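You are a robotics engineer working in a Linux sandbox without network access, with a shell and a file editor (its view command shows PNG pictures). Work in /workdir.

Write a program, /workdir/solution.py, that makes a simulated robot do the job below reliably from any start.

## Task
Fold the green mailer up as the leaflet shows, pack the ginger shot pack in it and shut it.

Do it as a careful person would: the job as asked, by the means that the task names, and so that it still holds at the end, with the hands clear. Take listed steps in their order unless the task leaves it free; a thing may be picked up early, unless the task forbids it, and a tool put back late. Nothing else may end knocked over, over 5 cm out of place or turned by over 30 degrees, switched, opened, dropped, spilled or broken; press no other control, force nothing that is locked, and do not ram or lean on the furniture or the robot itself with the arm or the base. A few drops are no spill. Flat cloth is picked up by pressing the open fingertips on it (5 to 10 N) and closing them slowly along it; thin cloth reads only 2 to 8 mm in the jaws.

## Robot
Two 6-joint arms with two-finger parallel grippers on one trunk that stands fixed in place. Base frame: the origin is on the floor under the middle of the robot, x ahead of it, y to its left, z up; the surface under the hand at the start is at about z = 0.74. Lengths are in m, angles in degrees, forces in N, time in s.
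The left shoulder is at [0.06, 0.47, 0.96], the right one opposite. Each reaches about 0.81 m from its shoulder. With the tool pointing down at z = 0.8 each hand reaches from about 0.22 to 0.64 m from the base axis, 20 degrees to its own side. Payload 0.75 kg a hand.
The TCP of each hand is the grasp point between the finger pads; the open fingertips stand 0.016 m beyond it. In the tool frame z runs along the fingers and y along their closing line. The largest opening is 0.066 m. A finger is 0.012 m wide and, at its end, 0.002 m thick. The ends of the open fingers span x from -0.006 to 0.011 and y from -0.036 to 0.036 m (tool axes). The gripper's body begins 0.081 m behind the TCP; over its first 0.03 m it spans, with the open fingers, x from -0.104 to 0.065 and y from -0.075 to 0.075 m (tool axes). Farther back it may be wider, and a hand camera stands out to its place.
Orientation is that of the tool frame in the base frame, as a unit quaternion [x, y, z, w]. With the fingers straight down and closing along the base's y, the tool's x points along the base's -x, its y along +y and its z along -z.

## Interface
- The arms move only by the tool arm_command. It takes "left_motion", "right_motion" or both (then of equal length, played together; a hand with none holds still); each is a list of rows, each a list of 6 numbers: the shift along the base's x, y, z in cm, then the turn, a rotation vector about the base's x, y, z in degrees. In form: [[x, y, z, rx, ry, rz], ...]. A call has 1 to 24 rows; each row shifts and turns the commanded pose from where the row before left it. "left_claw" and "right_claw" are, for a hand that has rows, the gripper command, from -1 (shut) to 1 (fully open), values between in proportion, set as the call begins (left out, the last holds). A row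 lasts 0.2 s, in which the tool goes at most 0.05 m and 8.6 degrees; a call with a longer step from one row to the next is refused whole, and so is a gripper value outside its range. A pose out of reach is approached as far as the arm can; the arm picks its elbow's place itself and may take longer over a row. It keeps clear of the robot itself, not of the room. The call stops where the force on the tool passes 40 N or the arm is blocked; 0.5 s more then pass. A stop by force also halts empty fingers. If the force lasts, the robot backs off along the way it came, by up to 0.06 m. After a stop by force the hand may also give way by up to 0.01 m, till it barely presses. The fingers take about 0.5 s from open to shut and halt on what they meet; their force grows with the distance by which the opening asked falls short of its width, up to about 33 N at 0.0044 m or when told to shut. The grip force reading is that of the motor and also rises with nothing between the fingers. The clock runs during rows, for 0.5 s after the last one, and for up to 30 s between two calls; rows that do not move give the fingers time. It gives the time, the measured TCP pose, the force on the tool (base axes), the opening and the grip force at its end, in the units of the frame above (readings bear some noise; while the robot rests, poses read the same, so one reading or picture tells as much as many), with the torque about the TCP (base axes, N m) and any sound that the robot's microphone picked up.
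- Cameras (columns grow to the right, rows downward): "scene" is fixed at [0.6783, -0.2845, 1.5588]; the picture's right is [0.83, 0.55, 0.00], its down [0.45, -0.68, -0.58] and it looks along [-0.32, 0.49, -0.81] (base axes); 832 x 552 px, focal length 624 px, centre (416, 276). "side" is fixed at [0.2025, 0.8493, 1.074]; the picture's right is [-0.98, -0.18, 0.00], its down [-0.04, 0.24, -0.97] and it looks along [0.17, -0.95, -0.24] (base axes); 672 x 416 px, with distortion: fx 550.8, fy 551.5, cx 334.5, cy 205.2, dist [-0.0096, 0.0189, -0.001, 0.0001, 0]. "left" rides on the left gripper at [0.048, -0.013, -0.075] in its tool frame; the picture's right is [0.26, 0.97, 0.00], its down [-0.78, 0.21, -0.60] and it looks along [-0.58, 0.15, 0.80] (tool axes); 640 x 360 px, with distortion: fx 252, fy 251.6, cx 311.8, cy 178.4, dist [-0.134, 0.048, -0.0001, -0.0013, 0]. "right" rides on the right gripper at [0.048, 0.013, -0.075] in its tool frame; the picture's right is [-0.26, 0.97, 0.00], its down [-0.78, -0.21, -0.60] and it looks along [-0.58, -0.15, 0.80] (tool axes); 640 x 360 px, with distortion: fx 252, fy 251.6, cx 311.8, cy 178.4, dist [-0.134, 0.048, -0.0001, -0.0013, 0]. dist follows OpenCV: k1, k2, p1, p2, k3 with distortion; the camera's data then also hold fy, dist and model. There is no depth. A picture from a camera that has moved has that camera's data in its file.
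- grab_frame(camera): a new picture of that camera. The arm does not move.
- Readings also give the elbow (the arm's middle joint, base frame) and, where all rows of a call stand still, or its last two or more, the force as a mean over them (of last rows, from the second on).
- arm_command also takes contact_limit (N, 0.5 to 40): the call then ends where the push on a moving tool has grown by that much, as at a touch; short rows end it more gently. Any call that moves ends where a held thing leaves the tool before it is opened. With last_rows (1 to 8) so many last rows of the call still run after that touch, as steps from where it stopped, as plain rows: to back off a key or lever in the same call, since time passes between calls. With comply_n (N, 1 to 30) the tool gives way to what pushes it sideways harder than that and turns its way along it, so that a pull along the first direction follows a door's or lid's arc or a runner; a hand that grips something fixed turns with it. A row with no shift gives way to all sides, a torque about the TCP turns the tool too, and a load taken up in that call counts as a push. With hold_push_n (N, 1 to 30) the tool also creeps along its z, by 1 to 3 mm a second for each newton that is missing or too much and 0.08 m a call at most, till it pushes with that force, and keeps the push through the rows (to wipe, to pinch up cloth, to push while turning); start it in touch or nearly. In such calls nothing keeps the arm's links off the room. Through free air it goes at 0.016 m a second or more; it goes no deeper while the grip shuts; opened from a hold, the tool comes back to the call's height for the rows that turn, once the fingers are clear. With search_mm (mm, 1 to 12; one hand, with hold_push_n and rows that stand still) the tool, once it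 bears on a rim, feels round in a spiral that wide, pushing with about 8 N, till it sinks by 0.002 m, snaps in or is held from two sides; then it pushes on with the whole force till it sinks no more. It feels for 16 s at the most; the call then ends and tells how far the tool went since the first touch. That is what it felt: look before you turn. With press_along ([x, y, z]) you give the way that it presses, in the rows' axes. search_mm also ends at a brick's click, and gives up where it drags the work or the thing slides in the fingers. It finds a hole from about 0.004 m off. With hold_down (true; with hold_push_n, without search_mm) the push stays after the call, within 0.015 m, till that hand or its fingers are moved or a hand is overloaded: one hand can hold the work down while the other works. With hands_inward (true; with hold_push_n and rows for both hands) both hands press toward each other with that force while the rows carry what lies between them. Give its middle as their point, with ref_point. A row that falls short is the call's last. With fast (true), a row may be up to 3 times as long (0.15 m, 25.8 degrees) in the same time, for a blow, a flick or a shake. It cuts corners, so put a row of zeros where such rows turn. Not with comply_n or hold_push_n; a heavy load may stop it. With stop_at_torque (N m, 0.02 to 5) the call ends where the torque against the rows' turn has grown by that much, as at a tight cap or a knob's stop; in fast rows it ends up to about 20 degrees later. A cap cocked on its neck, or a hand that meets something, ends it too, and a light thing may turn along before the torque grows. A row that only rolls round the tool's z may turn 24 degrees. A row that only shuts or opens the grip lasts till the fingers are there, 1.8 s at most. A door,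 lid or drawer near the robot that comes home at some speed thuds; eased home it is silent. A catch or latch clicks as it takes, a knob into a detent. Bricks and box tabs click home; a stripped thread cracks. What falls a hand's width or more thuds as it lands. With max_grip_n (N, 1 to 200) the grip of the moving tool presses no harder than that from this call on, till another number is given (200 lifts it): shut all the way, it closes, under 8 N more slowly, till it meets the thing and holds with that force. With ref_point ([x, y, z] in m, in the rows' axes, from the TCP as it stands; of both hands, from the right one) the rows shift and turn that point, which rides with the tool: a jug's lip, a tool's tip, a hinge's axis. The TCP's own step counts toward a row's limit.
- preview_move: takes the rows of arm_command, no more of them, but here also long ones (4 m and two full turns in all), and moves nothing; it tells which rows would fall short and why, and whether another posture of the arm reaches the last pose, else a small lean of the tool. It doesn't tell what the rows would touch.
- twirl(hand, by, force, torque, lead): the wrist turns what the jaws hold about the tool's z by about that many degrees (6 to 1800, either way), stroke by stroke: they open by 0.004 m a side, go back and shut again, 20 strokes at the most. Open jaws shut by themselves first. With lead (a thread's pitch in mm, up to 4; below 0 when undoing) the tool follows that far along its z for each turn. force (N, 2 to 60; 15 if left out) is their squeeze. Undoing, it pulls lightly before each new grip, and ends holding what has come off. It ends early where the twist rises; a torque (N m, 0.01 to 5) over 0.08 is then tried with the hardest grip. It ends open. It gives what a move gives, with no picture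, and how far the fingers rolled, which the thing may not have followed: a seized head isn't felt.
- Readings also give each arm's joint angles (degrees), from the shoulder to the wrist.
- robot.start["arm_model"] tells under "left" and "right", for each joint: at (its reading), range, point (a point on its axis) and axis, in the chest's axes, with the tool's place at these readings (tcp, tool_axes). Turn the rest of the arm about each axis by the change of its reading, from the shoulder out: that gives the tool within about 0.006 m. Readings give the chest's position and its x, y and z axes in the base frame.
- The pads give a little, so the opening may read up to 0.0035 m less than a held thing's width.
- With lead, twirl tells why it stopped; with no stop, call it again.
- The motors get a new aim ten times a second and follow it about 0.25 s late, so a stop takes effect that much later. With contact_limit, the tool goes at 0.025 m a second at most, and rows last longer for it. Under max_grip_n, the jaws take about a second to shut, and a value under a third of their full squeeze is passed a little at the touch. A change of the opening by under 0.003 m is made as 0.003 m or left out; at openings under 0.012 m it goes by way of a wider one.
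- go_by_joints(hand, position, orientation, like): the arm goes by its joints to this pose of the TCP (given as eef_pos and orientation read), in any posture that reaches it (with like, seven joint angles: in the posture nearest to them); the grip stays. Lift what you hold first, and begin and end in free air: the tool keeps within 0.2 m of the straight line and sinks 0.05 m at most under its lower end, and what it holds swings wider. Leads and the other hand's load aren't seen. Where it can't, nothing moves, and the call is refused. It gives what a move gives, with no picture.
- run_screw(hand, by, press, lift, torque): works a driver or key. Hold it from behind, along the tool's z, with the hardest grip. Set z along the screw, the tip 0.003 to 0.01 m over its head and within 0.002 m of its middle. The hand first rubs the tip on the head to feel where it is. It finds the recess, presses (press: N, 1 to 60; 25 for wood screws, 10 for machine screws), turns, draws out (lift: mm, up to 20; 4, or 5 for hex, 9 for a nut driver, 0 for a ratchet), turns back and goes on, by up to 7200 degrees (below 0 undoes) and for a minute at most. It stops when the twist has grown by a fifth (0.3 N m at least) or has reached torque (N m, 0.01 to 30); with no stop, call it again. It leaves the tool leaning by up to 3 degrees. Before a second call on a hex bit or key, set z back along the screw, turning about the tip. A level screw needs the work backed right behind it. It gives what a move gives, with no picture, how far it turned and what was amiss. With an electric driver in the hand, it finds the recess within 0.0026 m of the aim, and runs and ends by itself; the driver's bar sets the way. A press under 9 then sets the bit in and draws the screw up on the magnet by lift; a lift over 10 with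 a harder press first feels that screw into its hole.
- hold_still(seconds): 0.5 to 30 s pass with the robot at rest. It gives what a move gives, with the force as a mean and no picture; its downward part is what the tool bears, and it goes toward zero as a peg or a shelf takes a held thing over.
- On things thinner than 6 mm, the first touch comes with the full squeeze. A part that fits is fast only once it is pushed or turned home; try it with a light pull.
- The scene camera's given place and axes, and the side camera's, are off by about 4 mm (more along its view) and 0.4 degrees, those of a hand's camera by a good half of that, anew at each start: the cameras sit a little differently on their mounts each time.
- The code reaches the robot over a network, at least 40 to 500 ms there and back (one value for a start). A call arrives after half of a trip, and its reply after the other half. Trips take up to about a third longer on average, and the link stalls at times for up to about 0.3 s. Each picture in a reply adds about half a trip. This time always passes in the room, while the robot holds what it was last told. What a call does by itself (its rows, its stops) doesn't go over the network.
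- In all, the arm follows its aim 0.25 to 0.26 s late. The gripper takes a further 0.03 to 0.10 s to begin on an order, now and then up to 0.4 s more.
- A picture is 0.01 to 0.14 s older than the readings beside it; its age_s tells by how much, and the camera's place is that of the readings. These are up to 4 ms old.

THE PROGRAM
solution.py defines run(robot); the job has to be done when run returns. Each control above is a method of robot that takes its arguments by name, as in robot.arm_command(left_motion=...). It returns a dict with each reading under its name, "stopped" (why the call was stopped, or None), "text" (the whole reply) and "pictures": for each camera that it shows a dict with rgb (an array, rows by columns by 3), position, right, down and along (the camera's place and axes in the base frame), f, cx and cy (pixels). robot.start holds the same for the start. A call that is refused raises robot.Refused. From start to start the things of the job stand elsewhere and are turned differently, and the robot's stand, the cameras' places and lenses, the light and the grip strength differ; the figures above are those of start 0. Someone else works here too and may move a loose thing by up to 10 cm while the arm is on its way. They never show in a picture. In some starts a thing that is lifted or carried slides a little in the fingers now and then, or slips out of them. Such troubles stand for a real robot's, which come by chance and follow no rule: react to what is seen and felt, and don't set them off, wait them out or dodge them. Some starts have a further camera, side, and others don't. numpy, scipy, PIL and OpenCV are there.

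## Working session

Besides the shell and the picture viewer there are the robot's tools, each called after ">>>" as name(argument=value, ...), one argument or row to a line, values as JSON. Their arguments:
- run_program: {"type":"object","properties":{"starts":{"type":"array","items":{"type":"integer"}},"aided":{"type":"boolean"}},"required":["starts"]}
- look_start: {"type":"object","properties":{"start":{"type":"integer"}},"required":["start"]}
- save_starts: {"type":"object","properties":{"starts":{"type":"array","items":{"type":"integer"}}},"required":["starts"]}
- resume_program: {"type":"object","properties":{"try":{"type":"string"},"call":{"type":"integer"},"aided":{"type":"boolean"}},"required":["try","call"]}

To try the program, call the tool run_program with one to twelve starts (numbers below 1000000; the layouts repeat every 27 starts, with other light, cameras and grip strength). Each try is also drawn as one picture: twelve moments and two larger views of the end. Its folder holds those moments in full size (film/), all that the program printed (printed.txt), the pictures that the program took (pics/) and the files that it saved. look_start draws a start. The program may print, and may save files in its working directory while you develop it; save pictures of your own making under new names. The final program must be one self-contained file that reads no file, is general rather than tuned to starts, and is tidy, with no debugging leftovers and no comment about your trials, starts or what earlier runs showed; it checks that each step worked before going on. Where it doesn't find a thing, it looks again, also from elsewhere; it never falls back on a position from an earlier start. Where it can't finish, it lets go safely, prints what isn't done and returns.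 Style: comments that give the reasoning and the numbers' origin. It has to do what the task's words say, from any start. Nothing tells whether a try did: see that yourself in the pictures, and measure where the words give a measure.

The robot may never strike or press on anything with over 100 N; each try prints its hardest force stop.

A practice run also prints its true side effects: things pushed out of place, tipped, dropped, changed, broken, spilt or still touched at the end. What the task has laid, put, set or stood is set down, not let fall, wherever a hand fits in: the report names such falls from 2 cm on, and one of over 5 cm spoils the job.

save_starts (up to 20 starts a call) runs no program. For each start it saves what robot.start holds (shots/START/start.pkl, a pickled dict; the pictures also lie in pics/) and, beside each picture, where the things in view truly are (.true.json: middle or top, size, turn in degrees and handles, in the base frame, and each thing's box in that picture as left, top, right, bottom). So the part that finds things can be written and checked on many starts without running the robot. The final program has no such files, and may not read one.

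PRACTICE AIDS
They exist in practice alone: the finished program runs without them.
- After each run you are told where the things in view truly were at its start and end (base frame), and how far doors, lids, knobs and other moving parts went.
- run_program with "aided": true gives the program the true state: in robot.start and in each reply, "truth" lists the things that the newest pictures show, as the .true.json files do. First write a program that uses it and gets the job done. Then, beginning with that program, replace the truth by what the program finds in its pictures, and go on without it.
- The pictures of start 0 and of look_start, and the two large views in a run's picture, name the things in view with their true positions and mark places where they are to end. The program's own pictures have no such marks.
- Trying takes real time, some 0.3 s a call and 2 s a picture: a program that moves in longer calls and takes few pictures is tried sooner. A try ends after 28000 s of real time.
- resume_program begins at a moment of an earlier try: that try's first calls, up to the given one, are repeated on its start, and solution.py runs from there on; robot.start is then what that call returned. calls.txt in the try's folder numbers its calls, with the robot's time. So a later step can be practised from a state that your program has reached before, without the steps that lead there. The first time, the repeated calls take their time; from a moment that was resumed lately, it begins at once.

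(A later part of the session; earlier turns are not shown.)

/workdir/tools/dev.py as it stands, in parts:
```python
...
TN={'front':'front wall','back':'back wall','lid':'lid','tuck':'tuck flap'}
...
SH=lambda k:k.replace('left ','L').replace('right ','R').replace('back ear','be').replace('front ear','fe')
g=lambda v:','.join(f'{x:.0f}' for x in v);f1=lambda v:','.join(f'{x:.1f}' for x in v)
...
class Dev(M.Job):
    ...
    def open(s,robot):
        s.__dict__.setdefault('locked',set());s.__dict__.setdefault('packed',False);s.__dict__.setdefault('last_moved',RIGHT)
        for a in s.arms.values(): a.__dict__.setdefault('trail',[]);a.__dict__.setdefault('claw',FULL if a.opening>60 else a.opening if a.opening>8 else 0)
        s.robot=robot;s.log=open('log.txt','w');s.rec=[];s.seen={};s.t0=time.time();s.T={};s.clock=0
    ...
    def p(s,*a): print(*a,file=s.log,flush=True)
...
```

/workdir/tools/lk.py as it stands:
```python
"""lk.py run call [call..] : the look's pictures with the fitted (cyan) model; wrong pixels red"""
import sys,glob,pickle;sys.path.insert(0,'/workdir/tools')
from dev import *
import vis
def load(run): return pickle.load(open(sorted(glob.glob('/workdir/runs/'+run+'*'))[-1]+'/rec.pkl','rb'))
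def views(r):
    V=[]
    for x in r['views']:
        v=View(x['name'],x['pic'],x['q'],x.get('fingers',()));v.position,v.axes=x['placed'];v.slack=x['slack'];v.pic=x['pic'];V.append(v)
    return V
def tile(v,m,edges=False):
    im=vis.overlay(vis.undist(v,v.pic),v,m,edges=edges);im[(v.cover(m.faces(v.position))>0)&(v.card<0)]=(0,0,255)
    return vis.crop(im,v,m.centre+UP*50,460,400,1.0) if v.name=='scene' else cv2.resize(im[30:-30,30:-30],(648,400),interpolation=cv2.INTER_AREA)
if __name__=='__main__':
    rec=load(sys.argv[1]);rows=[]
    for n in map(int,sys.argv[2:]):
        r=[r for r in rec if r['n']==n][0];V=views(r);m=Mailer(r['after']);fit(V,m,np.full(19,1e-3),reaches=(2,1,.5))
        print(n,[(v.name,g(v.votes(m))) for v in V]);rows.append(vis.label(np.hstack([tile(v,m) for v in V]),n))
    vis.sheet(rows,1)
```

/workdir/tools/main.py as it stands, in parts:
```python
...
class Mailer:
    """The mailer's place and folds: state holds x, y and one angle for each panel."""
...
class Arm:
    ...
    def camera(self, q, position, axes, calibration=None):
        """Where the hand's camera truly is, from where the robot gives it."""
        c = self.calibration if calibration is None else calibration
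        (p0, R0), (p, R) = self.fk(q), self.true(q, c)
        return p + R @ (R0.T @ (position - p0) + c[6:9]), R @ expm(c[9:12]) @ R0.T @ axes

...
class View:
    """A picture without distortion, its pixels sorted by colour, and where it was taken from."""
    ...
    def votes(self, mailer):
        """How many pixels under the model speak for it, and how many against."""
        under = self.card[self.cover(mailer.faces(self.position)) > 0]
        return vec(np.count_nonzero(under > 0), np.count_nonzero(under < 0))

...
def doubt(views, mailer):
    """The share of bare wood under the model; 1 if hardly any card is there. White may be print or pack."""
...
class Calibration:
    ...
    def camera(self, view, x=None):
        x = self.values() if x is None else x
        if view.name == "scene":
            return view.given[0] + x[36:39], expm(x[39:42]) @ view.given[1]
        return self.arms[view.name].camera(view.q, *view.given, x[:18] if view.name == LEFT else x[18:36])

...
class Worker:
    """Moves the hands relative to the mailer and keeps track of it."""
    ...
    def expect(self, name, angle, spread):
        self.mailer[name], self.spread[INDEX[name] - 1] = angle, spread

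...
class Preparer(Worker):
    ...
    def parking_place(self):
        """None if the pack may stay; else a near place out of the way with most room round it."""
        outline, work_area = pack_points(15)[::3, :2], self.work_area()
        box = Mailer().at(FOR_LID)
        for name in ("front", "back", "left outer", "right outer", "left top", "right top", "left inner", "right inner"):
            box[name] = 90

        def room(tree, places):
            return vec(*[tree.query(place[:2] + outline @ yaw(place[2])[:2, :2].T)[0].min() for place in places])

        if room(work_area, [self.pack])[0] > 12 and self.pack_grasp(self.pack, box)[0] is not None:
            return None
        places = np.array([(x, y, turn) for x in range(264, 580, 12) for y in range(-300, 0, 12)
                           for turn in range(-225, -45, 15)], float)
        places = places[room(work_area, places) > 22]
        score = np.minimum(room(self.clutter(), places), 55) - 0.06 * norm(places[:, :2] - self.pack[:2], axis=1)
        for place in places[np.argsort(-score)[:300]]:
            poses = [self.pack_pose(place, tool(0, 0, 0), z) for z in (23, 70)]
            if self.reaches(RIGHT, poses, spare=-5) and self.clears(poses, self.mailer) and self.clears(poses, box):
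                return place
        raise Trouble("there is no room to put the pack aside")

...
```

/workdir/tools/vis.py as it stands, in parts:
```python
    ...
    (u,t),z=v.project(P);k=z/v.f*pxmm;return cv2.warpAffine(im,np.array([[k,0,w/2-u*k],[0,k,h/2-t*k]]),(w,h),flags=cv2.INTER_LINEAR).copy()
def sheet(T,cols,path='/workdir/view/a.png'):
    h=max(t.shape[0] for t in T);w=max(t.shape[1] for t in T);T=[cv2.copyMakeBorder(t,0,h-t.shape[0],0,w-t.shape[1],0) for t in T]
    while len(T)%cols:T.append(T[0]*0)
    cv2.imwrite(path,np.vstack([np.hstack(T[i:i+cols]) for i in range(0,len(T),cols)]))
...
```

>>> run_program(
  starts=[128,129,124,131,132,134],
  aided=true,
)

```text
start 128: the program ran to its end; ended at 1320 s after 699 calls; force stops 0; side effects: none; picture: runs/074_start128/film.png
truly, at the start (base frame, m): green mailer middle [0.356, 0.056, 0.741], turned -68.0 degrees; ginger shot pack middle [0.449, -0.194, 0.758], turned 91.0 degrees; green mailer inside top [0.36, 0.058, 0.743], turned -68.0 degrees; green mailer left back ear middle [0.385, 0.184, 0.741], turned to 0.0 degrees (shut 90.0, open 0.0); green mailer left outer wall middle [0.313, 0.16, 0.741], turned to -0.0 degrees (shut 90.0, open 0.0); green mailer back wall middle [0.427, 0.085, 0.741], turned to -0.0 degrees (shut 90.0, open 0.0); green mailer left lid wing middle [0.461, 0.201, 0.741], turned to 0.0 degrees (shut 90.0, open 0.0); green mailer left wall top middle [0.303, 0.186, 0.741], turned to 0.0 degrees (shut 90.0, open 0.0); green mailer left inner wall middle [0.293, 0.21, 0.741], turned to 0.0 degrees (shut 90.0, open 0.0); green mailer lid middle [0.496, 0.114, 0.741], turned to -0.0 degrees (shut 90.0, open 0.0); green mailer left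 front ear middle [0.245, 0.127, 0.741], turned to -0.0 degrees (shut 90.0, open 0.0); green mailer front wall middle [0.285, 0.027, 0.741], turned to 0.0 degrees (shut 90.0, open 0.0); green mailer tuck flap middle [0.562, 0.14, 0.741], turned to 0.0 degrees (shut 90.0, open 0.0); green mailer right back ear middle [0.466, -0.015, 0.741], turned to 0.0 degrees (shut 90.0, open 0.0); green mailer right front ear middle [0.327, -0.072, 0.741], turned to -0.0 degrees (shut 90.0, open 0.0); green mailer right lid wing middle [0.533, 0.027, 0.741], turned to 0.0 degrees (shut 90.0, open 0.0)
truly, at the end (base frame, m): green mailer middle [0.355, 0.003, 0.741], turned -94.0 degrees; ginger shot pack middle [0.366, 0.002, 0.761], turned 84.0 degrees; green mailer inside top [0.359, 0.003, 0.743], turned -94.0 degrees; green mailer right wall top middle [0.35, -0.082, 0.789], turned to 94.0 degrees (shut 90.0, open 0.0); green mailer left wall top middle [0.361, 0.088, 0.789], turned to 93.2 degrees (shut 90.0, open 0.0); green mailer right outer wall middle [0.349, -0.085, 0.766], turned to 89.4 degrees (shut 90.0, open 0.0); green mailer left outer wall middle [0.361, 0.091, 0.766], turned to 89.4 degrees (shut 90.0, open 0.0); green mailer left front ear middle [0.331, 0.09, 0.764], turned to 89.4 degrees (shut 90.0, open 0.0); green mailer right back ear middle [0.379, -0.084, 0.763], turned to 89.5 degrees (shut 90.0, open 0.0); green mailer right inner wall middle [0.35, -0.078, 0.765], turned to 85.2 degrees (shut 90.0, open 0.0); green mailer left inner wall middle [0.361, 0.084, 0.766], turned to 86.0 degrees (shut 90.0, open 0.0); green mailer right lid wing middle [0.35, -0.071, 0.77], turned to 99.6 degrees (shut 90.0, open 0.0); green mailer left lid wing middle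 [0.36, 0.077, 0.77], turned to 100.9 degrees (shut 90.0, open 0.0); green mailer right front ear middle [0.319, -0.08, 0.764], turned to 89.4 degrees (shut 90.0, open 0.0); green mailer left back ear middle [0.39, 0.086, 0.763], turned to 89.5 degrees (shut 90.0, open 0.0); kale wad middle [0.381, -0.35, 0.764], turned -85.0 degrees
truly, parts that move: green mailer left back ear turns from 90 (shut) to 0 (open) degrees: 0 at the start, -22.4 to 152.2 on the way, 89.5 at the end; green mailer left outer wall turns from 90 (shut) to 0 (open) degrees: -0 at the start, -0.6 to 90.6 on the way, 89.4 at the end; green mailer back wall turns from 90 (shut) to 0 (open) degrees: -0 at the start, -0 to 145.8 on the way, 91.6 at the end; green mailer left lid wing turns from 90 (shut) to 0 (open) degrees: 0 at the start, -0.2 to 172 on the way, 100.9 at the end; green mailer left wall top turns from 90 (shut) to 0 (open) degrees: 0 at the start, 0 to 99.9 on the way, 93.2 at the end; green mailer left inner wall turns from 90 (shut) to 0 (open) degrees: 0 at the start, 0 to 99.7 on the way, 86 at the end; green mailer lid turns from 90 (shut) to 0 (open) degrees: -0 at the start, -2.9 to 91.1 on the way, 91.1 at the end; green mailer left front ear turns from 90 (shut) to 0 (open) degrees: -0 at the start, -8.7 to 143.7 on the way, 89.4 at the end
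While shutting the lid: the left hand has not got to where it was sent.
While shutting the lid: the left hand has not got to where it was sent.

start 129: the program ran to its end; ended at 1179 s after 610 calls; force stops 0; side effects: none; picture: runs/074_start129/film.png
truly, at the start (base frame, m): green mailer middle [0.325, 0.056, 0.741], turned -60.0 degrees; ginger shot pack middle [0.481, -0.165, 0.758], turned 65.0 degrees; green mailer inside top [0.328, 0.058, 0.743], turned -60.0 degrees; green mailer left lid wing middle [0.41, 0.214, 0.741], turned to 0.0 degrees (shut 90.0, open 0.0); green mailer left back ear middle [0.336, 0.186, 0.741], turned to 0.0 degrees (shut 90.0, open 0.0); green mailer back wall middle [0.391, 0.094, 0.741], turned to -0.0 degrees (shut 90.0, open 0.0); green mailer lid middle [0.456, 0.132, 0.741], turned to -0.0 degrees (shut 90.0, open 0.0); green mailer left outer wall middle [0.268, 0.153, 0.741], turned to -0.0 degrees (shut 90.0, open 0.0); green mailer left wall top middle [0.255, 0.177, 0.741], turned to 0.0 degrees (shut 90.0, open 0.0); green mailer left inner wall middle [0.241, 0.2, 0.741], turned to 0.0 degrees (shut 90.0, open 0.0); green mailer tuck flap middle [0.518, 0.167, 0.741], turned to 0.0 degrees (shut 90.0, open 0.0); green mailer right front ear middle [0.314, -0.075, 0.741], turned to -0.0 degrees (shut 90.0, open 0.0); green mailer right inner wall middle [0.409, -0.089, 0.741], turned to 0.0 degrees (shut 90.0, open 0.0); green mailer right wall top middle [0.395, -0.065, 0.741], turned to 0.0 degrees (shut 90.0, open 0.0); green mailer right outer wall middle [0.381, -0.042, 0.741], turned to 0.0 degrees (shut 90.0, open 0.0); green mailer right lid wing middle [0.504, 0.051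, 0.741], turned to 0.0 degrees (shut 90.0, open 0.0)
truly, at the end (base frame, m): green mailer middle [0.357, 0.001, 0.741], turned -93.0 degrees; ginger shot pack middle [0.363, 0.003, 0.761], turned 86.0 degrees; green mailer inside top [0.361, 0.001, 0.743], turned -93.0 degrees; green mailer right wall top middle [0.352, -0.084, 0.789], turned to 93.8 degrees (shut 90.0, open 0.0); green mailer left wall top middle [0.362, 0.086, 0.789], turned to 90.0 degrees (shut 90.0, open 0.0); kale wad middle [0.381, -0.3, 0.764], turned -85.0 degrees; green mailer right outer wall middle [0.352, -0.088, 0.766], turned to 89.4 degrees (shut 90.0, open 0.0); green mailer left outer wall middle [0.362, 0.089, 0.766], turned to 89.4 degrees (shut 90.0, open 0.0); green mailer left front ear middle [0.332, 0.088, 0.764], turned to 89.4 degrees (shut 90.0, open 0.0); green mailer right back ear middle [0.382, -0.086, 0.764], turned to 89.5 degrees (shut 90.0, open 0.0); green mailer right inner wall middle [0.353, -0.08, 0.765], turned to 85.3 degrees (shut 90.0, open 0.0); green mailer left inner wall middle [0.362, 0.082, 0.766], turned to 89.1 degrees (shut 90.0, open 0.0); green mailer right front ear middle [0.322, -0.082, 0.764], turned to 89.4 degrees (shut 90.0, open 0.0); green mailer right lid wing middle [0.353, -0.072, 0.77], turned to 103.4 degrees (shut 90.0, open 0.0); pineapple cube middle [0.31, -0.325, 0.764], turned -111.0 degrees; green mailer left lid wing middle [0.361, 0.074, 0.77], turned to 101.6 degrees (shut 90.0, open 0.0)
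truly, parts that move: green mailer left lid wing turns from 90 (shut) to 0 (open) degrees: 0 at the start, 0 to 172 on the way, 101.6 at the end; green mailer left back ear turns from 90 (shut) to 0 (open) degrees: 0 at the start, -17.4 to 147.5 on the way, 89.4 at the end; green mailer back wall turns from 90 (shut) to 0 (open) degrees: -0 at the start, -0 to 144 on the way, 91.2 at the end; green mailer lid turns from 90 (shut) to 0 (open) degrees: -0 at the start, -1.9 to 91.5 on the way, 91.5 at the end; green mailer left outer wall turns from 90 (shut) to 0 (open) degrees: -0 at the start, -0 to 90.6 on the way, 89.4 at the end; green mailer left wall top turns from 90 (shut) to 0 (open) degrees: 0 at the start, 0 to 99.9 on the way, 90 at the end; green mailer left inner wall turns from 90 (shut) to 0 (open) degrees: 0 at the start, 0 to 99.8 on the way, 89.1 at the end; green mailer tuck flap turns from 90 (shut) to 0 (open) degrees: 0 at the start, 0 to 115 on the way, 87.9 at the end

start 124: the program ran to its end; ended at 1124 s after 640 calls; force stops 0; side effects: none; picture: runs/074_start124/film.png
truly, at the start (base frame, m): green mailer middle [0.362, -0.028, 0.741], turned -96.0 degrees; ginger shot pack middle [0.538, -0.243, 0.758], turned -98.0 degrees; green mailer inside top [0.366, -0.028, 0.743], turned -96.0 degrees; kale wad middle [0.381, -0.35, 0.764], turned -85.0 degrees; green mailer left wall top middle [0.377, 0.112, 0.741], turned to 0.0 degrees (shut 90.0, open 0.0); green mailer left outer wall middle [0.374, 0.084, 0.741], turned to -0.0 degrees (shut 90.0, open 0.0); green mailer left inner wall middle [0.38, 0.138, 0.741], turned to 0.0 degrees (shut 90.0, open 0.0); kale wad middle [0.377, -0.407, 0.764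], turned -98.0 degrees; green mailer left front ear middle [0.299, 0.087, 0.741], turned to -0.0 degrees (shut 90.0, open 0.0); kale wad middle [0.385, -0.465, 0.764], turned -110.0 degrees; green mailer left back ear middle [0.448, 0.071, 0.741], turned to 0.0 degrees (shut 90.0, open 0.0); pineapple cube middle [0.31, -0.375, 0.764], turned -111.0 degrees; small chopping board middle [0.345, -0.435, 0.746], turned -90.0 degrees; green mailer front wall middle [0.286, -0.02, 0.741], turned to 0.0 degrees (shut 90.0, open 0.0); pineapple cube middle [0.305, -0.435, 0.764], turned -97.0 degrees; ginger nub middle [0.381, -0.52, 0.763], turned -82.0 degrees
truly, at the end (base frame, m): green mailer middle [0.359, 0.01, 0.741], turned -95.0 degrees; ginger shot pack middle [0.364, 0.007, 0.761], turned -95.0 degrees; green mailer inside top [0.363, 0.009, 0.743], turned -95.0 degrees; green mailer left wall top middle [0.367, 0.095, 0.789], turned to 93.5 degrees (shut 90.0, open 0.0); green mailer right wall top middle [0.351, -0.075, 0.789], turned to 93.4 degrees (shut 90.0, open 0.0); green mailer left outer wall middle [0.367, 0.098, 0.766], turned to 89.4 degrees (shut 90.0, open 0.0); green mailer right outer wall middle [0.35, -0.078, 0.766], turned to 89.4 degrees (shut 90.0, open 0.0); green mailer left front ear middle [0.337, 0.097, 0.764], turned to 89.4 degrees (shut 90.0, open 0.0); green mailer right back ear middle [0.38, -0.078, 0.764], turned to 89.5 degrees (shut 90.0, open 0.0); green mailer left inner wall middle [0.366, 0.091, 0.765], turned to 85.6 degrees (shut 90.0, open 0.0); green mailer right inner wall middle [0.351, -0.071, 0.765], turned to 85.8 degrees (shut 90.0, open 0.0); green mailer left lid wing middle [0.366, 0.083, 0.77], turned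 to 101.4 degrees (shut 90.0, open 0.0); green mailer right lid wing middle [0.352, -0.063, 0.77], turned to 103.4 degrees (shut 90.0, open 0.0); green mailer right front ear middle [0.321, -0.072, 0.764], turned to 89.4 degrees (shut 90.0, open 0.0); green mailer left back ear middle [0.396, 0.092, 0.764], turned to 89.5 degrees (shut 90.0, open 0.0); kale wad middle [0.381, -0.35, 0.764], turned -85.0 degrees
truly, parts that move: green mailer left wall top turns from 90 (shut) to 0 (open) degrees: 0 at the start, 0 to 99.7 on the way, 93.5 at the end; green mailer left outer wall turns from 90 (shut) to 0 (open) degrees: -0 at the start, -0 to 90.6 on the way, 89.4 at the end; green mailer left inner wall turns from 90 (shut) to 0 (open) degrees: 0 at the start, 0 to 98.6 on the way, 85.6 at the end; green mailer left front ear turns from 90 (shut) to 0 (open) degrees: -0 at the start, -11.3 to 145.7 on the way, 89.4 at the end; green mailer left back ear turns from 90 (shut) to 0 (open) degrees: 0 at the start, -12.4 to 149.6 on the way, 89.5 at the end; green mailer front wall turns from 90 (shut) to 0 (open) degrees: 0 at the start, 0 to 139.9 on the way, 89.3 at the end; green mailer right inner wall turns from 90 (shut) to 0 (open) degrees: 0 at the start, 0 to 108.9 on the way, 85.8 at the end; green mailer right wall top turns from 90 (shut) to 0 (open) degrees: 0 at the start, -0.2 to 97.8 on the way, 93.4 at the end

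start 131: the program ran to its end; ended at 1507 s after 830 calls; force stops 0; side effects: none; picture: runs/074_start131/film.png
truly, at the start (base frame, m): green mailer middle [0.337, 0.075, 0.741], turned -98.0 degrees; ginger shot pack middle [0.486, -0.222, 0.758], turned -104.0 degrees; green mailer inside top [0.341, 0.074, 0.743], turned -98.0 degrees; green mailer right inner wall middle [0.314, -0.091, 0.741], turned to 0.0 degrees (shut 90.0, open 0.0); green mailer right wall top middle [0.318, -0.064, 0.741], turned to 0.0 degrees (shut 90.0, open 0.0); green mailer right outer wall middle [0.322, -0.037, 0.741], turned to 0.0 degrees (shut 90.0, open 0.0); green mailer right back ear middle [0.397, -0.042, 0.741], turned to 0.0 degrees (shut 90.0, open 0.0); green mailer front wall middle [0.261, 0.085, 0.741], turned to 0.0 degrees (shut 90.0, open 0.0); green mailer left front ear middle [0.276, 0.191, 0.741], turned to -0.0 degrees (shut 90.0, open 0.0); green mailer right front ear middle [0.248, -0.022, 0.741], turned to -0.0 degrees (shut 90.0, open 0.0); green mailer left outer wall middle [0.352, 0.186, 0.741], turned to -0.0 degrees (shut 90.0, open 0.0); green mailer left wall top middle [0.355, 0.213, 0.741], turned to 0.0 degrees (shut 90.0, open 0.0); green mailer right lid wing middle [0.476, -0.039, 0.741], turned to 0.0 degrees (shut 90.0, open 0.0); green mailer left inner wall middle [0.359, 0.24, 0.741], turned to 0.0 degrees (shut 90.0, open 0.0); green mailer back wall middle [0.413, 0.064, 0.741], turned to -0.0 degrees (shut 90.0, open 0.0); green mailer left back ear middle [0.425, 0.171, 0.741], turned to 0.0 degrees (shut 90.0, open 0.0)
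truly, at the end (base frame, m): green mailer middle [0.366, 0.001, 0.741], turned -98.0 degrees; ginger shot pack middle [0.363, 0.003, 0.761], turned -94.0 degrees; green mailer inside top [0.37, 0.001, 0.743], turned -98.0 degrees; green mailer right wall top middle [0.355, -0.083, 0.789], turned to 94.1 degrees (shut 90.0, open 0.0); green mailer left wall top middle [0.378, 0.086, 0.789], turned to 94.2 degrees (shut 90.0, open 0.0); green mailer right outer wall middle [0.355, -0.087, 0.766], turned to 89.4 degrees (shut 90.0, open 0.0); green mailer right back ear middle [0.384, -0.087, 0.764], turned to 89.5 degrees (shut 90.0, open 0.0); green mailer right inner wall middle [0.356, -0.08, 0.765], turned to 85.0 degrees (shut 90.0, open 0.0); green mailer left front ear middle [0.348, 0.09, 0.764], turned to 89.4 degrees (shut 90.0, open 0.0); green mailer left outer wall middle [0.378, 0.089, 0.766], turned to 89.4 degrees (shut 90.0, open 0.0); green mailer right lid wing middle [0.357, -0.071, 0.77], turned to 103.3 degrees (shut 90.0, open 0.0); green mailer right front ear middle [0.325, -0.079, 0.764], turned to 89.4 degrees (shut 90.0, open 0.0); green mailer left inner wall middle [0.377, 0.082, 0.765], turned to 84.9 degrees (shut 90.0, open 0.0); green mailer left lid wing middle [0.376, 0.074, 0.77], turned to 102.1 degrees (shut 90.0, open 0.0); green mailer left back ear middle [0.407, 0.082, 0.764], turned to 89.5 degrees (shut 90.0, open 0.0); kale wad middle [0.431, -0.35, 0.764], turned -85.0 degrees
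truly, parts that move: green mailer right inner wall turns from 90 (shut) to 0 (open) degrees: 0 at the start, 0 to 99.7 on the way, 85 at the end; green mailer right wall top turns from 90 (shut) to 0 (open) degrees: 0 at the start, -0.2 to 98.5 on the way, 94.1 at the end; green mailer right outer wall turns from 90 (shut) to 0 (open) degrees: 0 at the start, 0 to 90.6 on the way, 89.4 at the end; green mailer right back ear turns from 90 (shut) to 0 (open) degrees: 0 at the start, -15.1 to 151.1 on the way, 89.5 at the end; green mailer front wall turns from 90 (shut) to 0 (open) degrees: 0 at the start, 0 to 138.7 on the way, 89.1 at the end; green mailer left front ear turns from 90 (shut) to 0 (open) degrees: -0 at the start, -8.7 to 146.1 on the way, 89.4 at the end; green mailer right front ear turns from 90 (shut) to 0 (open) degrees: -0 at the start, -8.7 to 147.4 on the way, 89.4 at the end; green mailer left outer wall turns from 90 (shut) to 0 (open) degrees: -0 at the start, -0.5 to 90.6 on the way, 89.4 at the end
While folding the back wall: the pack is not to be seen.

start 132: the program ran to its end; ended at 1186 s after 641 calls; force stops 0; side effects: none; picture: runs/074_start132/film.png
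truly, at the start (base frame, m): green mailer middle [0.367, 0.115, 0.741], turned -74.0 degrees; ginger shot pack middle [0.508, -0.115, 0.758], turned 46.0 degrees; green mailer inside top [0.371, 0.116, 0.743], turned -74.0 degrees; green mailer right front ear middle [0.323, -0.009, 0.741], turned to -0.0 degrees (shut 90.0, open 0.0); green mailer right wall top middle [0.405, -0.02, 0.741], turned to 0.0 degrees (shut 90.0, open 0.0); green mailer right inner wall middle [0.412, -0.046, 0.741], turned to 0.0 degrees (shut 90.0, open 0.0); green mailer right outer wall middle [0.397, 0.007, 0.741], turned to 0.0 degrees (shut 90.0, open 0.0); green mailer left wall top middle [0.33, 0.25, 0.741], turned to 0.0 degrees (shut 90.0, open 0.0); green mailer left outer wall middle [0.337, 0.223, 0.741], turned to -0.0 degrees (shut 90.0, open 0.0); green mailer left inner wall middle [0.322, 0.276, 0.741], turned to 0.0 degrees (shut 90.0, open 0.0); green mailer front wall middle [0.294, 0.095, 0.741], turned to 0.0 degrees (shut 90.0, open 0.0); green mailer left back ear middle [0.411, 0.239, 0.741], turned to 0.0 degrees (shut 90.0, open 0.0); green mailer left front ear middle [0.266, 0.198, 0.741], turned to -0.0 degrees (shut 90.0, open 0.0); green mailer right back ear middle [0.468, 0.032, 0.741], turned to 0.0 degrees (shut 90.0, open 0.0); green mailer left lid wing middle [0.489, 0.247, 0.741], turned to 0.0 degrees (shut 90.0, open 0.0); green mailer back wall middle [0.441, 0.136, 0.741], turned to -0.0 degrees (shut 90.0, open 0.0)
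truly, at the end (base frame, m): green mailer middle [0.353, 0.024, 0.741], turned -95.0 degrees; ginger shot pack middle [0.354, 0.026, 0.761], turned 84.0 degrees; green mailer inside top [0.357, 0.023, 0.743], turned -95.0 degrees; green mailer left wall top middle [0.36, 0.109, 0.79], turned to 88.9 degrees (shut 90.0, open 0.0); green mailer right wall top middle [0.346, -0.061, 0.789], turned to 94.1 degrees (shut 90.0, open 0.0); pineapple cube middle [0.41, -0.275, 0.764], turned -111.0 degrees; green mailer left outer wall middle [0.36, 0.112, 0.766], turned to 89.4 degrees (shut 90.0, open 0.0); green mailer left front ear middle [0.33, 0.111, 0.764], turned to 89.4 degrees (shut 90.0, open 0.0); green mailer right outer wall middle [0.346, -0.064, 0.766], turned to 89.4 degrees (shut 90.0, open 0.0); green mailer left inner wall middle [0.36, 0.105, 0.766], turned to 90.2 degrees (shut 90.0, open 0.0); green mailer right back ear middle [0.375, -0.064, 0.763], turned to 89.5 degrees (shut 90.0, open 0.0); green mailer left lid wing middle [0.359, 0.097, 0.77], turned to 102.1 degrees (shut 90.0, open 0.0); green mailer right inner wall middle [0.346, -0.057, 0.765], turned to 85.1 degrees (shut 90.0, open 0.0); green mailer left back ear middle [0.389, 0.106, 0.763], turned to 89.5 degrees (shut 90.0, open 0.0); green mailer right lid wing middle [0.347, -0.049, 0.77], turned to 103.3 degrees (shut 90.0, open 0.0); green mailer right front ear middle [0.316, -0.059, 0.764], turned to 89.4 degrees (shut 90.0, open 0.0)
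truly, parts that move: green mailer right front ear turns from 90 (shut) to 0 (open) degrees: -0 at the start, -13.6 to 148.2 on the way, 89.4 at the end; green mailer right wall top turns from 90 (shut) to 0 (open) degrees: 0 at the start, -0.2 to 98.7 on the way, 94.1 at the end; green mailer right inner wall turns from 90 (shut) to 0 (open) degrees: 0 at the start, 0 to 99.2 on the way, 85.1 at the end; green mailer right outer wall turns from 90 (shut) to 0 (open) degrees: 0 at the start, 0 to 90.6 on the way, 89.4 at the end; green mailer left wall top turns from 90 (shut) to 0 (open) degrees: 0 at the start, 0 to 99.2 on the way, 88.9 at the end; green mailer left outer wall turns from 90 (shut) to 0 (open) degrees: -0 at the start, -0 to 90.6 on the way, 89.4 at the end; green mailer left inner wall turns from 90 (shut) to 0 (open) degrees: 0 at the start, 0 to 108.9 on the way, 90.2 at the end; green mailer front wall turns from 90 (shut) to 0 (open) degrees: 0 at the start, 0 to 141 on the way, 89 at the end

start 134: the program ran to its end; ended at 1153 s after 645 calls; force stops 0; side effects: none; picture: runs/074_start134/film.png
truly, at the start (base frame, m): green mailer middle [0.358, 0.054, 0.741], turned -93.0 degrees; ginger shot pack middle [0.537, -0.212, 0.758], turned 97.0 degrees; green mailer inside top [0.362, 0.054, 0.743], turned -93.0 degrees; green mailer left front ear middle [0.288, 0.165, 0.741], turned to -0.0 degrees (shut 90.0, open 0.0); green mailer left outer wall middle [0.363, 0.167, 0.741], turned to -0.0 degrees (shut 90.0, open 0.0); green mailer left wall top middle [0.365, 0.194, 0.741], turned to 0.0 degrees (shut 90.0, open 0.0); green mailer left inner wall middle [0.366, 0.221, 0.741], turned to 0.0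 degrees (shut 90.0, open 0.0); green mailer front wall middle [0.282, 0.058, 0.741], turned to 0.0 degrees (shut 90.0, open 0.0); green mailer right inner wall middle [0.35, -0.112, 0.741], turned to 0.0 degrees (shut 90.0, open 0.0); green mailer left back ear middle [0.438, 0.158, 0.741], turned to 0.0 degrees (shut 90.0, open 0.0); green mailer right wall top middle [0.351, -0.085, 0.741], turned to 0.0 degrees (shut 90.0, open 0.0); pineapple cube middle [0.41, -0.375, 0.764], turned -111.0 degrees; green mailer back wall middle [0.435, 0.051, 0.741], turned to -0.0 degrees (shut 90.0, open 0.0); kale wad middle [0.481, -0.35, 0.764], turned -85.0 degrees; green mailer right outer wall middle [0.353, -0.058, 0.741], turned to 0.0 degrees (shut 90.0, open 0.0); green mailer right back ear middle [0.428, -0.057, 0.741], turned to 0.0 degrees (shut 90.0, open 0.0)
truly, at the end (base frame, m): green mailer middle [0.351, 0.004, 0.741], turned -95.0 degrees; ginger shot pack middle [0.361, 0.006, 0.761], turned 85.0 degrees; green mailer inside top [0.355, 0.003, 0.743], turned -95.0 degrees; green mailer right wall top middle [0.343, -0.081, 0.789], turned to 94.2 degrees (shut 90.0, open 0.0); green mailer left wall top middle [0.359, 0.089, 0.789], turned to 91.3 degrees (shut 90.0, open 0.0); green mailer right outer wall middle [0.343, -0.085, 0.766], turned to 89.4 degrees (shut 90.0, open 0.0); green mailer left outer wall middle [0.359, 0.092, 0.766], turned to 89.4 degrees (shut 90.0, open 0.0); green mailer left front ear middle [0.328, 0.091, 0.764], turned to 89.4 degrees (shut 90.0, open 0.0); green mailer right back ear middle [0.373, -0.084, 0.764], turned to 89.5 degrees (shut 90.0, open 0.0); green mailer right inner wall middle [0.344, -0.077, 0.765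], turned to 84.9 degrees (shut 90.0, open 0.0); green mailer left inner wall middle [0.358, 0.085, 0.766], turned to 87.8 degrees (shut 90.0, open 0.0); green mailer right front ear middle [0.313, -0.078, 0.764], turned to 89.4 degrees (shut 90.0, open 0.0); green mailer right lid wing middle [0.344, -0.069, 0.77], turned to 103.2 degrees (shut 90.0, open 0.0); green mailer left lid wing middle [0.357, 0.077, 0.77], turned to 101.1 degrees (shut 90.0, open 0.0); green mailer left back ear middle [0.388, 0.086, 0.763], turned to 89.5 degrees (shut 90.0, open 0.0); pineapple cube middle [0.41, -0.375, 0.764], turned -111.0 degrees
truly, parts that move: green mailer left front ear turns from 90 (shut) to 0 (open) degrees: -0 at the start, -11.3 to 142.1 on the way, 89.4 at the end; green mailer left outer wall turns from 90 (shut) to 0 (open) degrees: -0 at the start, -0 to 90.6 on the way, 89.4 at the end; green mailer left wall top turns from 90 (shut) to 0 (open) degrees: 0 at the start, 0 to 99.8 on the way, 91.3 at the end; green mailer left inner wall turns from 90 (shut) to 0 (open) degrees: 0 at the start, 0 to 98.6 on the way, 87.8 at the end; green mailer front wall turns from 90 (shut) to 0 (open) degrees: 0 at the start, 0 to 139.9 on the way, 89.1 at the end; green mailer right inner wall turns from 90 (shut) to 0 (open) degrees: 0 at the start, 0 to 99.3 on the way, 84.9 at the end; green mailer left back ear turns from 90 (shut) to 0 (open) degrees: 0 at the start, -13.5 to 146.9 on the way, 89.5 at the end; green mailer right wall top turns from 90 (shut) to 0 (open) degrees: 0 at the start, -0.2 to 98.5 on the way, 94.2 at the end
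While shutting the lid: the left hand has not got to where it was sent.
```

```bash
cd /workdir; for r in 074_start128 074_start134 074_start132; do echo == $r; sed -n '/^== 11 /,/^== end/p' runs/$r/log.txt | grep -v "back_off\|leave\|enter\|stand_by:.*r(" | sed -E 's/ (Lbe|Lfe|Rbe|Rfe|Rtop|Rinner|Ltop|Linner)=[0-9]+\/[0-9]+//g'| cut -c1-150 | head -22; done
```

```text
== 074_start128
== 11 call 596 clock 1124 real 1399
L 603 shut_lid:1774 365,5,3 err -0.6,-1.1,-0.3 doubt 0.031
  604 shut_lid:1775 r(69,75,29) e(-1,0,-1) w0/23 | -1,-1,-0
. 605 shut_lid:1776 r(61,56,20) e(0,1,1) w0/23 | -1,-1,-0
. 606 shut_lid:1777 l(37,-30,188) e(0,-0,-0) w34/0 | -1,-1,-0
  607 shut_lid:1778 l(37,-30,141) e(-2,-0,0) w34/1 | -1,-1,-0 lid=4 tuck=114
  608 shut_lid:1781 l(-10,-32,112) e(11,-1,24) w38/27 | -13,-4,-0 back=92 lid=23 tuck=119 pack(6,2,21,-0,t0)
TROUBLE 608 Trouble('the left hand has not got to where it was sent')
L 621 stand_by:1836 364,-6,0 err -0.1,-1.2,-0.2 doubt 0.036 lid=7/4 tuck=63/74 Louter=93/89 Rwing=105/100
L 628 shut_lid:1774 364,-6,0 err 0.1,-1.4,0.0 doubt 0.030 lid=7/4 tuck=63/74 Louter=94/89 Rwing=105/100
. 629 shut_lid:1775 r(70,75,30) e(0,0,0) w0/20 | 0,-1,0
. 630 shut_lid:1776 r(61,56,20) e(1,1,1) w0/20 | -0,-1,-0
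. 631 shut_lid:1777 l(30,-32,188) e(-2,-2,1) w34/0 | -0,-1,-0
  632 shut_lid:1778 l(35,-30,139) e(-1,0,-1) w34/1 | -0,-1,-0 tuck=117
  633 shut_lid:1781 l(-14,-28,98) e(7,2,9) w34/27 | -40,-2,0 back=92 lid=11 tuck=112 pack(10,2,21,-1,t0)
  634 shut_lid:1781 l(-19,-28,69) e(10,2,10) w35/2 | -41,-3,-2 lid=28 tuck=107 pack(11,2,21,-0,t0)
  635 shut_lid:1782 l(-30,-31,75) e(7,-1,9) w35/7 | -58,-5,-6 lid=11 tuck=111 pack(11,1,21,0,t0)
  636 press_lid:1789 l(-40,-33,70) e(5,-2,10) w43/2 | -63,-4,-9 tuck=116 pack(11,2,21,-0,t0)
  637 press_lid:1789 l(-37,-34,70) e(8,-4,18) w43/4 | -63,-4,-9 lid=16 pack(12,2,22,0,t2)
TROUBLE 637 Trouble('the left hand has not got to where it was sent')
  HEARD 646 thud
L 657 stand_by:1836 354,-16,-16 err -0.1,-1.6,-0.1 doubt 0.046 lid=13/10 tuck=66/76 Louter=94/89 Rwing=107/100
== 074_start134
== 11 call 578 clock 1030 real 1350
L 585 shut_lid:1774 354,0,1 err -0.9,-1.1,-0.4 doubt 0.023
. 586 shut_lid:1775 r(71,76,29) e(1,1,-1) w0/17 | -1,-1,-0
. 587 shut_lid:1776 r(61,55,19) e(1,-0,0) w0/17 | -1,-1,-0
. 588 shut_lid:1777 l(46,-30,190) e(0,-0,1) w34/0 | -1,-1,-0
  589 shut_lid:1778 l(41,-30,143) e(-4,0,1) w34/0 | -1,-1,-0 tuck=110
  590 shut_lid:1781 l(-8,-28,109) e(13,2,20) w39/15 | -9,-1,-1 back=92 lid=24 tuck=118 pack(7,-0,21,-2,t0)
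TROUBLE 590 Trouble('the left hand has not got to where it was sent')
L 603 stand_by:1836 351,17,-1 err -0.3,0.8,-0.0 doubt 0.028 lid=10/7 tuck=68/71
L 609 pinch_front:1397 356,17,-0 err -4.8,1.2,-0.6 doubt 0.014 lid=9/7 tuck=68/71
  610 pinch_front:1398 r(-55,43,31) e(1,-1,1) w24/0 | -3,1,1 lid=9 pack(12,3,21,-1,t0)
  611 pinch_front:1399 r(-54,42,31) e(-1,-2,1) w3/23 | -1,2,0 Rwing=104
  612 carry:1420 r(-53,42,31) e(-0,-2,1) w3/23 | 1,2,-0 pack(11,3,21,-1,t0)
. 613 release_front:1406 r(-53,42,31) e(-0,-2,1) w3/23 | 1,2,-0
. 614 release_front:1407 r(-53,43,31) e(-0,-1,1) w24/0 | 1,2,-0
. 615 lift_off:1302 r(-59,63,103) e(1,-1,-2) w24/0 | 1,2,-0
L 620 stand_by:1836 356,4,1 err -0.2,-0.5,-0.1 doubt 0.024
L 627 shut_lid:1774 356,4,1 err -0.7,-0.6,-0.2 doubt 0.021
. 628 shut_lid:1775 r(71,75,29) e(1,-0,-1) w0/17 | -1,-1,-0
. 629 shut_lid:1776 r(61,56,20) e(1,1,1) w0/18 | -1,-0,-0
. 630 shut_lid:1777 l(22,-31,185) e(-2,-1,-1) w34/0 | -1,-0,-0
  631 shut_lid:1778 l(30,-29,139) e(-0,1,2) w34/0 | -1,-0,-0 tuck=112
== 074_start132
== 11 call 616 clock 1135 real 1478
L 623 shut_lid:1774 358,16,-0 err 0.9,-2.5,0.1 doubt 0.018 tuck=66/63 Louter=93/89
. 624 shut_lid:1775 r(69,76,28) e(-1,1,-2) w0/26 | 1,-2,0
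. 625 shut_lid:1776 r(62,54,20) e(1,-2,1) w0/26 | -1,-2,-0
. 626 shut_lid:1777 l(47,-29,188) e(-1,1,-2) w34/0 | -1,-2,-0
  627 shut_lid:1778 l(45,-30,144) e(-1,-0,2) w34/1 | -1,-2,-0 tuck=111
  628 shut_lid:1781 l(-15,-32,97) e(6,-2,9) w35/4 | 0,-3,-0 back=92 lid=42 tuck=119
  629 shut_lid:1781 l(-25,-33,66) e(4,-3,6) w35/4 | 2,-3,-0 lid=68 pack(1,2,21,-1,t0)
  630 shut_lid:1782 l(-33,-32,68) e(4,-2,2) w35/4 | 0,-2,-2 lid=71 tuck=102 pack(1,2,21,-1,t0)
  631 press_lid:1789 l(-41,-31,61) e(3,-1,1) w42/0 | -4,-2,-4 lid=79 tuck=99 pack(2,2,21,-2,t0)
  632 press_lid:1789 l(-41,-32,54) e(4,-1,2) w42/1 | -4,-2,-4 lid=84 tuck=95
  633 press_lid:1789 l(-44,-29,47) e(2,1,-1) w43/1 | -5,0,-4 lid=91 tuck=88 pack(1,2,21,-2,t0)
  635 press_lid:1793 l(-41,-31,120) e(2,-1,-0) w42/0 | -6,2,-4 pack(1,2,21,-1,t0)
. 636 shut_lid:1784 r(79,159,92) e(-1,-1,2) w0/26 | -6,2,-4
L 641 stand_by:1836 351,19,-5 err 0.8,-1.4,0.1 doubt 0.021 back=89/92 lid=91/91 tuck=90/88
== 12 call 641 clock 1185 real 1540
== end call 641 clock 1185 real 1540
```

```bash
cd /workdir; for d in runs/067* runs/071* runs/074*; do grep -A6 "raise_side" $d/log.txt | grep "^L" | sed -E 's/ (Lbe|Lfe|Rbe|Rfe)=[0-9]+\/[0-9]+//g; s/again:[0-9]+ [-0-9,]+ //' | sed "s#^#${d#runs/} #" | cut -c1-140; done; grep -n "TROUBLE\|PACK\|PARK\|^==" runs/074_start131/log.txt | cut -c1-130 | head -40
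```

```text
067_start13 L 472 err -0.7,-1.1,0.3 doubt 0.009 Router=53/51 Rtop=20/20 Rinner=3/8
067_start13 L 573 err 0.0,0.5,0.1 doubt 0.009 Louter=51/50 Ltop=2/1
067_start19 L 357 err -0.1,-0.9,0.1 doubt 0.007 Router=53/51 Rtop=21/24
067_start19 L 453 err 0.3,-0.2,0.2 doubt 0.009 Louter=51/50 Ltop=2/1
067_start3 L 359 err -0.6,-1.3,-0.0 doubt 0.008 Router=52/51 Rtop=18/23
067_start3 L 474 err -0.7,-0.8,-0.0 doubt 0.009 lid=-2/1 Louter=51/50 Ltop=1/1 Rtop=90/93 Rinner=89/86
067_start5 L 341 err 0.4,-2.1,0.1 doubt 0.008 Router=52/51 Rtop=21/24
067_start5 L 454 err 0.2,1.3,0.1 doubt 0.008 Louter=50/50 Ltop=2/1
071_start1 L 382 err -0.0,-1.0,0.2 doubt 0.016 Router=49/49 Rtop=2/1
071_start1 L 474 err -0.3,0.2,0.2 doubt 0.009 Louter=46/48 Ltop=7/1 Rtop=90/94 Rinner=89/86
071_start10 L 413 err -0.3,-1.9,0.1 doubt 0.012 Router=49/51 Rtop=4/1
071_start10 L 505 err -0.3,2.0,0.1 doubt 0.009 Louter=50/51 Ltop=2/1
071_start22 L 438 err -0.0,-1.0,0.1 doubt 0.009 Router=53/51 Rtop=19/23
071_start22 L 577 err -0.1,0.6,0.1 doubt 0.007 Louter=51/50 Ltop=1/1 Rtop=90/93 Rinner=89/86
071_start25 L 367 err 0.1,-1.9,0.1 doubt 0.020 Router=53/51 Rtop=20/24
071_start25 L 459 err 0.9,0.5,0.1 doubt 0.013 Louter=49/51 Ltop=3/1 Rtop=90/95 Rinner=89/85
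071_start4 L 429 err -0.1,-0.4,-0.0 doubt 0.009 Router=53/51 Rtop=22/24
071_start4 L 555 err 0.0,1.0,-0.1 doubt 0.008 Louter=50/50 Ltop=2/1
071_start6 L 391 err 0.2,-1.0,0.2 doubt 0.013 Router=53/51 Rtop=21/22 Rinner=3/6
071_start6 L 524 err 1.0,1.3,0.2 doubt 0.013 Louter=50/51 Ltop=2/1 Rtop=90/94 Rinner=89/85
071_start8 L 394 err -0.5,-1.3,0.1 doubt 0.007 Router=51/50 Rtop=24/21 Rinner=4/10
071_start8 L 486 err 0.2,0.7,-0.0 doubt 0.007 Louter=49/50 Ltop=4/1 Rtop=90/94 Rinner=89/85
071_start9 L 380 err -0.3,-0.9,0.2 doubt 0.011 Router=51/51 Rtop=2/1
071_start9 L 472 err -0.1,1.2,0.4 doubt 0.007 lid=3/1 Louter=51/50 Ltop=0/1 Rtop=90/94 Rinner=89/86
074_start124 L 362 err -0.3,-2.3,0.1 doubt 0.005 Router=51/51 Rtop=21/17 Rinner=4/10
074_start124 L 492 err -0.3,0.6,0.1 doubt 0.007 Louter=49/50 Ltop=4/1 Rtop=90/93 Rinner=89/86
074_start128 L 367 err 0.1,-1.9,0.0 doubt 0.012 Router=51/51 Rtop=1/1
074_start128 L 467 err -0.5,2.0,0.1 doubt 0.010 Louter=50/51 Ltop=2/1 Router=92/89 Rtop=90/94 Rinner=89/85
074_start129 L 367 err -0.1,-2.2,-0.1 doubt 0.006 Router=52/51 Rtop=22/24 Rinner=4/6
074_start129 L 463 err -0.2,2.2,-0.1 doubt 0.008 Louter=51/50 Ltop=1/1 Rtop=90/94 Rinner=89/85
074_start131 L 536 err -0.5,-1.1,0.0 doubt 0.010 Router=51/51 Rtop=23/23
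074_start131 L 666 err 0.7,0.3,0.1 doubt 0.011 Louter=49/51 Ltop=5/1 Rtop=90/94 Rinner=89/85
074_start132 L 368 err -0.2,-2.2,0.2 doubt 0.011 Router=50/51 Rtop=26/23
074_start132 L 475 err 0.4,-0.2,0.4 doubt 0.009 Louter=50/50 Ltop=3/1 Rtop=90/94 Rinner=89/85
074_start134 L 365 err -0.5,-2.3,0.0 doubt 0.009 Router=51/50 Rtop=2/1
074_start134 L 457 err -0.4,1.9,-0.2 doubt 0.007 Louter=50/50 Ltop=2/1 Rtop=90/95 Rinner=89/84
19:== 0 call 34 clock 59 real 57
20:PACK 484,-222,76 err -0.7,-0.8,0.5
30:PACK 485,-222,-104 err -0.2,-0.5,0.5
55:== 1 call 91 clock 157 real 144
56:PACK 483,-222,76 err -0.6,-0.4,0.1
100:== 2 call 149 clock 259 real 257
101:PACK 484,-222,77 err 0.0,-0.5,0.9
140:== 3 call 197 clock 339 real 348
141:PACK 481,-222,74 err -2.8,-0.3,-2.5
142:PARK [ 480. -240. -150.]
174:TROUBLE 248 Trouble('the pack is not to be seen')
182:PACK 483,-247,27 err 1.0,-5.9,-3.0
205:== 4 call 290 clock 505 real 514
218:PACK 480,-241,30 err -1.8,-0.4,-0.1
243:PACK 481,-241,30 err -0.9,0.3,-0.4
274:== 5 call 398 clock 712 real 719
287:PACK 481,-241,30 err -0.7,-0.0,0.0
318:== 6 call 464 clock 843 real 858
331:PACK 481,-241,30 err -1.1,-0.5,0.0
406:== 7 call 576 clock 1055 real 1141
419:PACK 481,-241,29 err -1.0,-0.3,-0.7
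436:PACK 481,-240,30 err -0.7,0.6,-0.4
501:== 8 call 702 clock 1287 real 1459
506:PACK 481,-240,30 err -0.7,0.6,-0.4
533:== 9 call 743 clock 1354 real 1528
556:== 10 call 772 clock 1400 real 1603
583:== 11 call 805 clock 1458 real 1697
604:== 12 call 830 clock 1506 real 1763
605:== end call 830 clock 1506 real 1763
606:== end call 830 clock 1506 real 1763
```

```bash
cd /workdir; python3 -c "
import json;print(json.load(open('runs/073_start129/pics/495_left.json')))" | cut -c1-600; grep "^L" runs/074_start129/log.txt | sed -n '/ 4[2-7][0-9] /p' | cut -c1-120; sed -n 248,310p src/p3_vision.py
```

```text
{'position': [0.3376, 0.276, 0.9509], 'right': [0.9629, 0.2522, -0.0952], 'down': [0.2173, -0.5172, 0.8278], 'along': [0.1596, -0.8178, -0.5529], 'f': 252.0, 'cx': 311.8, 'cy': 178.4, 'fy': 251.6, 'dist': [-0.134, 0.048, -0.0001, -0.0013, 0], 'model': 'radial', 'age_s': 0.036}
L 423 stand_by:1836 357,5,1 err 0.2,-1.5,-0.1 doubt 0.004 Lbe=89/86 Lfe=88/85 Rtop=90/94 Rinner=89/85
L 428 pinch_front:1397 357,5,1 err 0.3,-0.7,-0.2 doubt 0.003 Lbe=89/86 Lfe=88/85 Rtop=90/94 Rinner=89/85
L 434 fold_side:1597 356,4,1 err 0.2,0.0,-0.1 doubt 0.002 Lbe=89/86 Lfe=89/85 Rtop=90/94 Rinner=89/85
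L 449 again:1592 357,3,1 err -0.0,-0.6,-0.1 doubt 0.002 Lbe=89/86 Lfe=90/85 Ltop=5/1 Rtop=90/94 Rinner=89/85
L 463 again:1592 359,-1,-0 err -0.2,2.2,-0.1 doubt 0.008 Lbe=90/86 Lfe=89/86 Louter=51/50 Ltop=1/1 Rtop=90/94 Rinner=89/


class Calibration:
    """Finds the errors of the arms and of the scene camera from pictures of the flat blank.

    Each picture tells where its camera is relative to the blank. The blank's place is unknown
    too, once for each place where it has lain.
    """

    SCENE_SPREAD = np.repeat([5, 0.008], 3)
    SLOP = np.repeat([0.5, 0.003], 3)       # what the arms' error model leaves unexplained

    def __init__(self, arms):
        self.arms, self.scene = arms, np.zeros(6)
        self.blanks, self.samples = [], []

    def values(self):
        return np.concatenate([self.arms[LEFT].calibration, self.arms[RIGHT].calibration, self.scene, *self.blanks])

    def adopt(self, x):
        self.arms[LEFT].calibration, self.arms[RIGHT].calibration, self.scene = x[:18], x[18:36], x[36:42]
        self.blanks = list(x[42:].reshape(-1, 3))

    def camera(self, view, x=None):
        x = self.values() if x is None else x
        if view.name == "scene":
            return view.given[0] + x[36:39], expm(x[39:42]) @ view.given[1]
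        return self.arms[view.name].camera(view.q, *view.given, x[:18] if view.name == LEFT else x[18:36])

    def add(self, view):
        """Measure a picture against the blank's newest place, if enough of its outline is seen."""
        view.slack = np.repeat([20, 0.1], 3) if view.name in SIDE else self.SCENE_SPREAD * 2
        blank = find_mailer([view], Mailer().at(self.blanks[-1]), (50, 50, 11))
        fixed = np.full(len(blank.state), 1e-3)
        _, covariance = fit([view], blank, fixed, reaches=(15, 10, 7, 5, 3, 2, 1, 0.7, 0.5, 0.5))
        if doubt([view], blank) < 0.04 and len(view.match(blank, 0.5)[0]) > 120:
            into = np.kron(np.eye(2), blank.axes.T)
            covariance = into @ covariance[-6:, -6:] @ into.T + np.diag(self.SLOP ** 2) * (view.name in SIDE)
            self.samples.append(Sample(view, len(self.blanks) - 1, blank.axes.T @ (view.position - blank.centre),
                                       blank.axes.T @ view.axes, np.linalg.inv(np.linalg.cholesky(covariance))))

    def misfits(self, x):
        """For each picture, six differences between prediction and measurement in standard deviations."""
        rows = []
        for view, k, position, axes, whiten in self.samples:
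            blank = Mailer().at(x[42 + 3 * k:45 + 3 * k])
            p, R = self.camera(view, x)
            rows.append(whiten @ np.r_[blank.axes.T @ (p - blank.centre) - position, logm(blank.axes.T @ R @ axes.T)])
        return np.reshape(rows, (-1, 6))

    def solve(self):
        """Least squares, dropping the worst picture for as long as one clearly does not fit."""
        spread = np.r_[Arm.SPREAD, Arm.SPREAD, self.SCENE_SPREAD]
        while self.samples:
            self.adopt(least_squares(lambda x: np.r_[self.misfits(x).ravel(), x[:42] / spread], self.values(),
                                     x_scale=np.r_[spread, [5, 5, 1] * len(self.blanks)], loss="soft_l1",
                                     f_scale=2, ftol=1e-4, max_nfev=20).x)
            misfit = np.sqrt((self.misfits(self.values()) ** 2).mean(1))
            if misfit.max() < 3:
                return
            del self.samples[misfit.argmax()]
```

```bash
cd /workdir; cat > /tmp/r129.py <<'E'
import sys,json;sys.path.insert(0,'/workdir/tools')
from lk import *
rec=load('074_start129');j=pickle.load(open('runs/074_start129/state_c449.pkl','rb'))
R={r['n']:r for r in rec}
def pic(n,name):
    f=f'runs/073_start129/pics/{n:03d}_{name}';p=json.load(open(f+'.json'));p['rgb']=cv2.imread(f+'.png')[...,::-1];return p
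def look(n,ref):
    V=[]
    def picture(name):
        k=[LEFT,RIGHT,'scene'].index(name);x=R[ref]['views'][k];p=pic(n+k,name)
        v=View(name,p,x['q'],[f+(np.array(p['position'])-np.array(x['pic']['position']))*1000 for f in x['fingers']]);v.position,v.axes=j.calibration.camera(v);v.slack=x['slack'];v.pic=p;return v
    j.picture=picture
    of=M.fit
    def ft(v,gs,sp,st=None,**k):
        m,c=of(v,gs,sp,st,**k);print('   level',g(m.pose),[f'{SH(k)}={st[k]:.0f}>{m[k]:.0f}' for k in TN if k.startswith('left') and 'ear' not in k],f'{doubt(v,m):.3f}',g(sum(x.votes(m) for x in v)));return m,c
    M.fit=ft
    Worker.look(j);M.fit=of
    print(n,g(j.mailer.pose),{SH(k):(round(j.mailer[k]),round(j.spread[INDEX[k]-1],1)) for k in ('left outer','left top','left inner')})
j.mailer=Mailer(R[449]['before']);j.spread=R[449]['spread'].copy()
look(481,449);j.expect('left outer',51,14);look(495,463)
cv2.imwrite('view/a.png',np.hstack([tile(v,j.mailer) for v in j.views]))
E
python3 /tmp/r129.py
```

```text
   level 355,3,0 ['Louter=3>9', 'Ltop=13>5', 'Linner=3>1', 'Lwing=3>3'] 0.002 101826,270
481 355,3,0 {'Louter': (9, np.float64(2.5)), 'Ltop': (5, np.float64(8.5)), 'Linner': (1, np.float64(4.0))}
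   level 356,-1,-0 ['Louter=51>84', 'Ltop=0>7', 'Linner=1>1', 'Lwing=3>2'] 0.010 88268,909
495 356,-1,-0 {'Louter': (84, np.float64(7.4)), 'Ltop': (7, np.float64(8.5)), 'Linner': (1, np.float64(4.0))}
```

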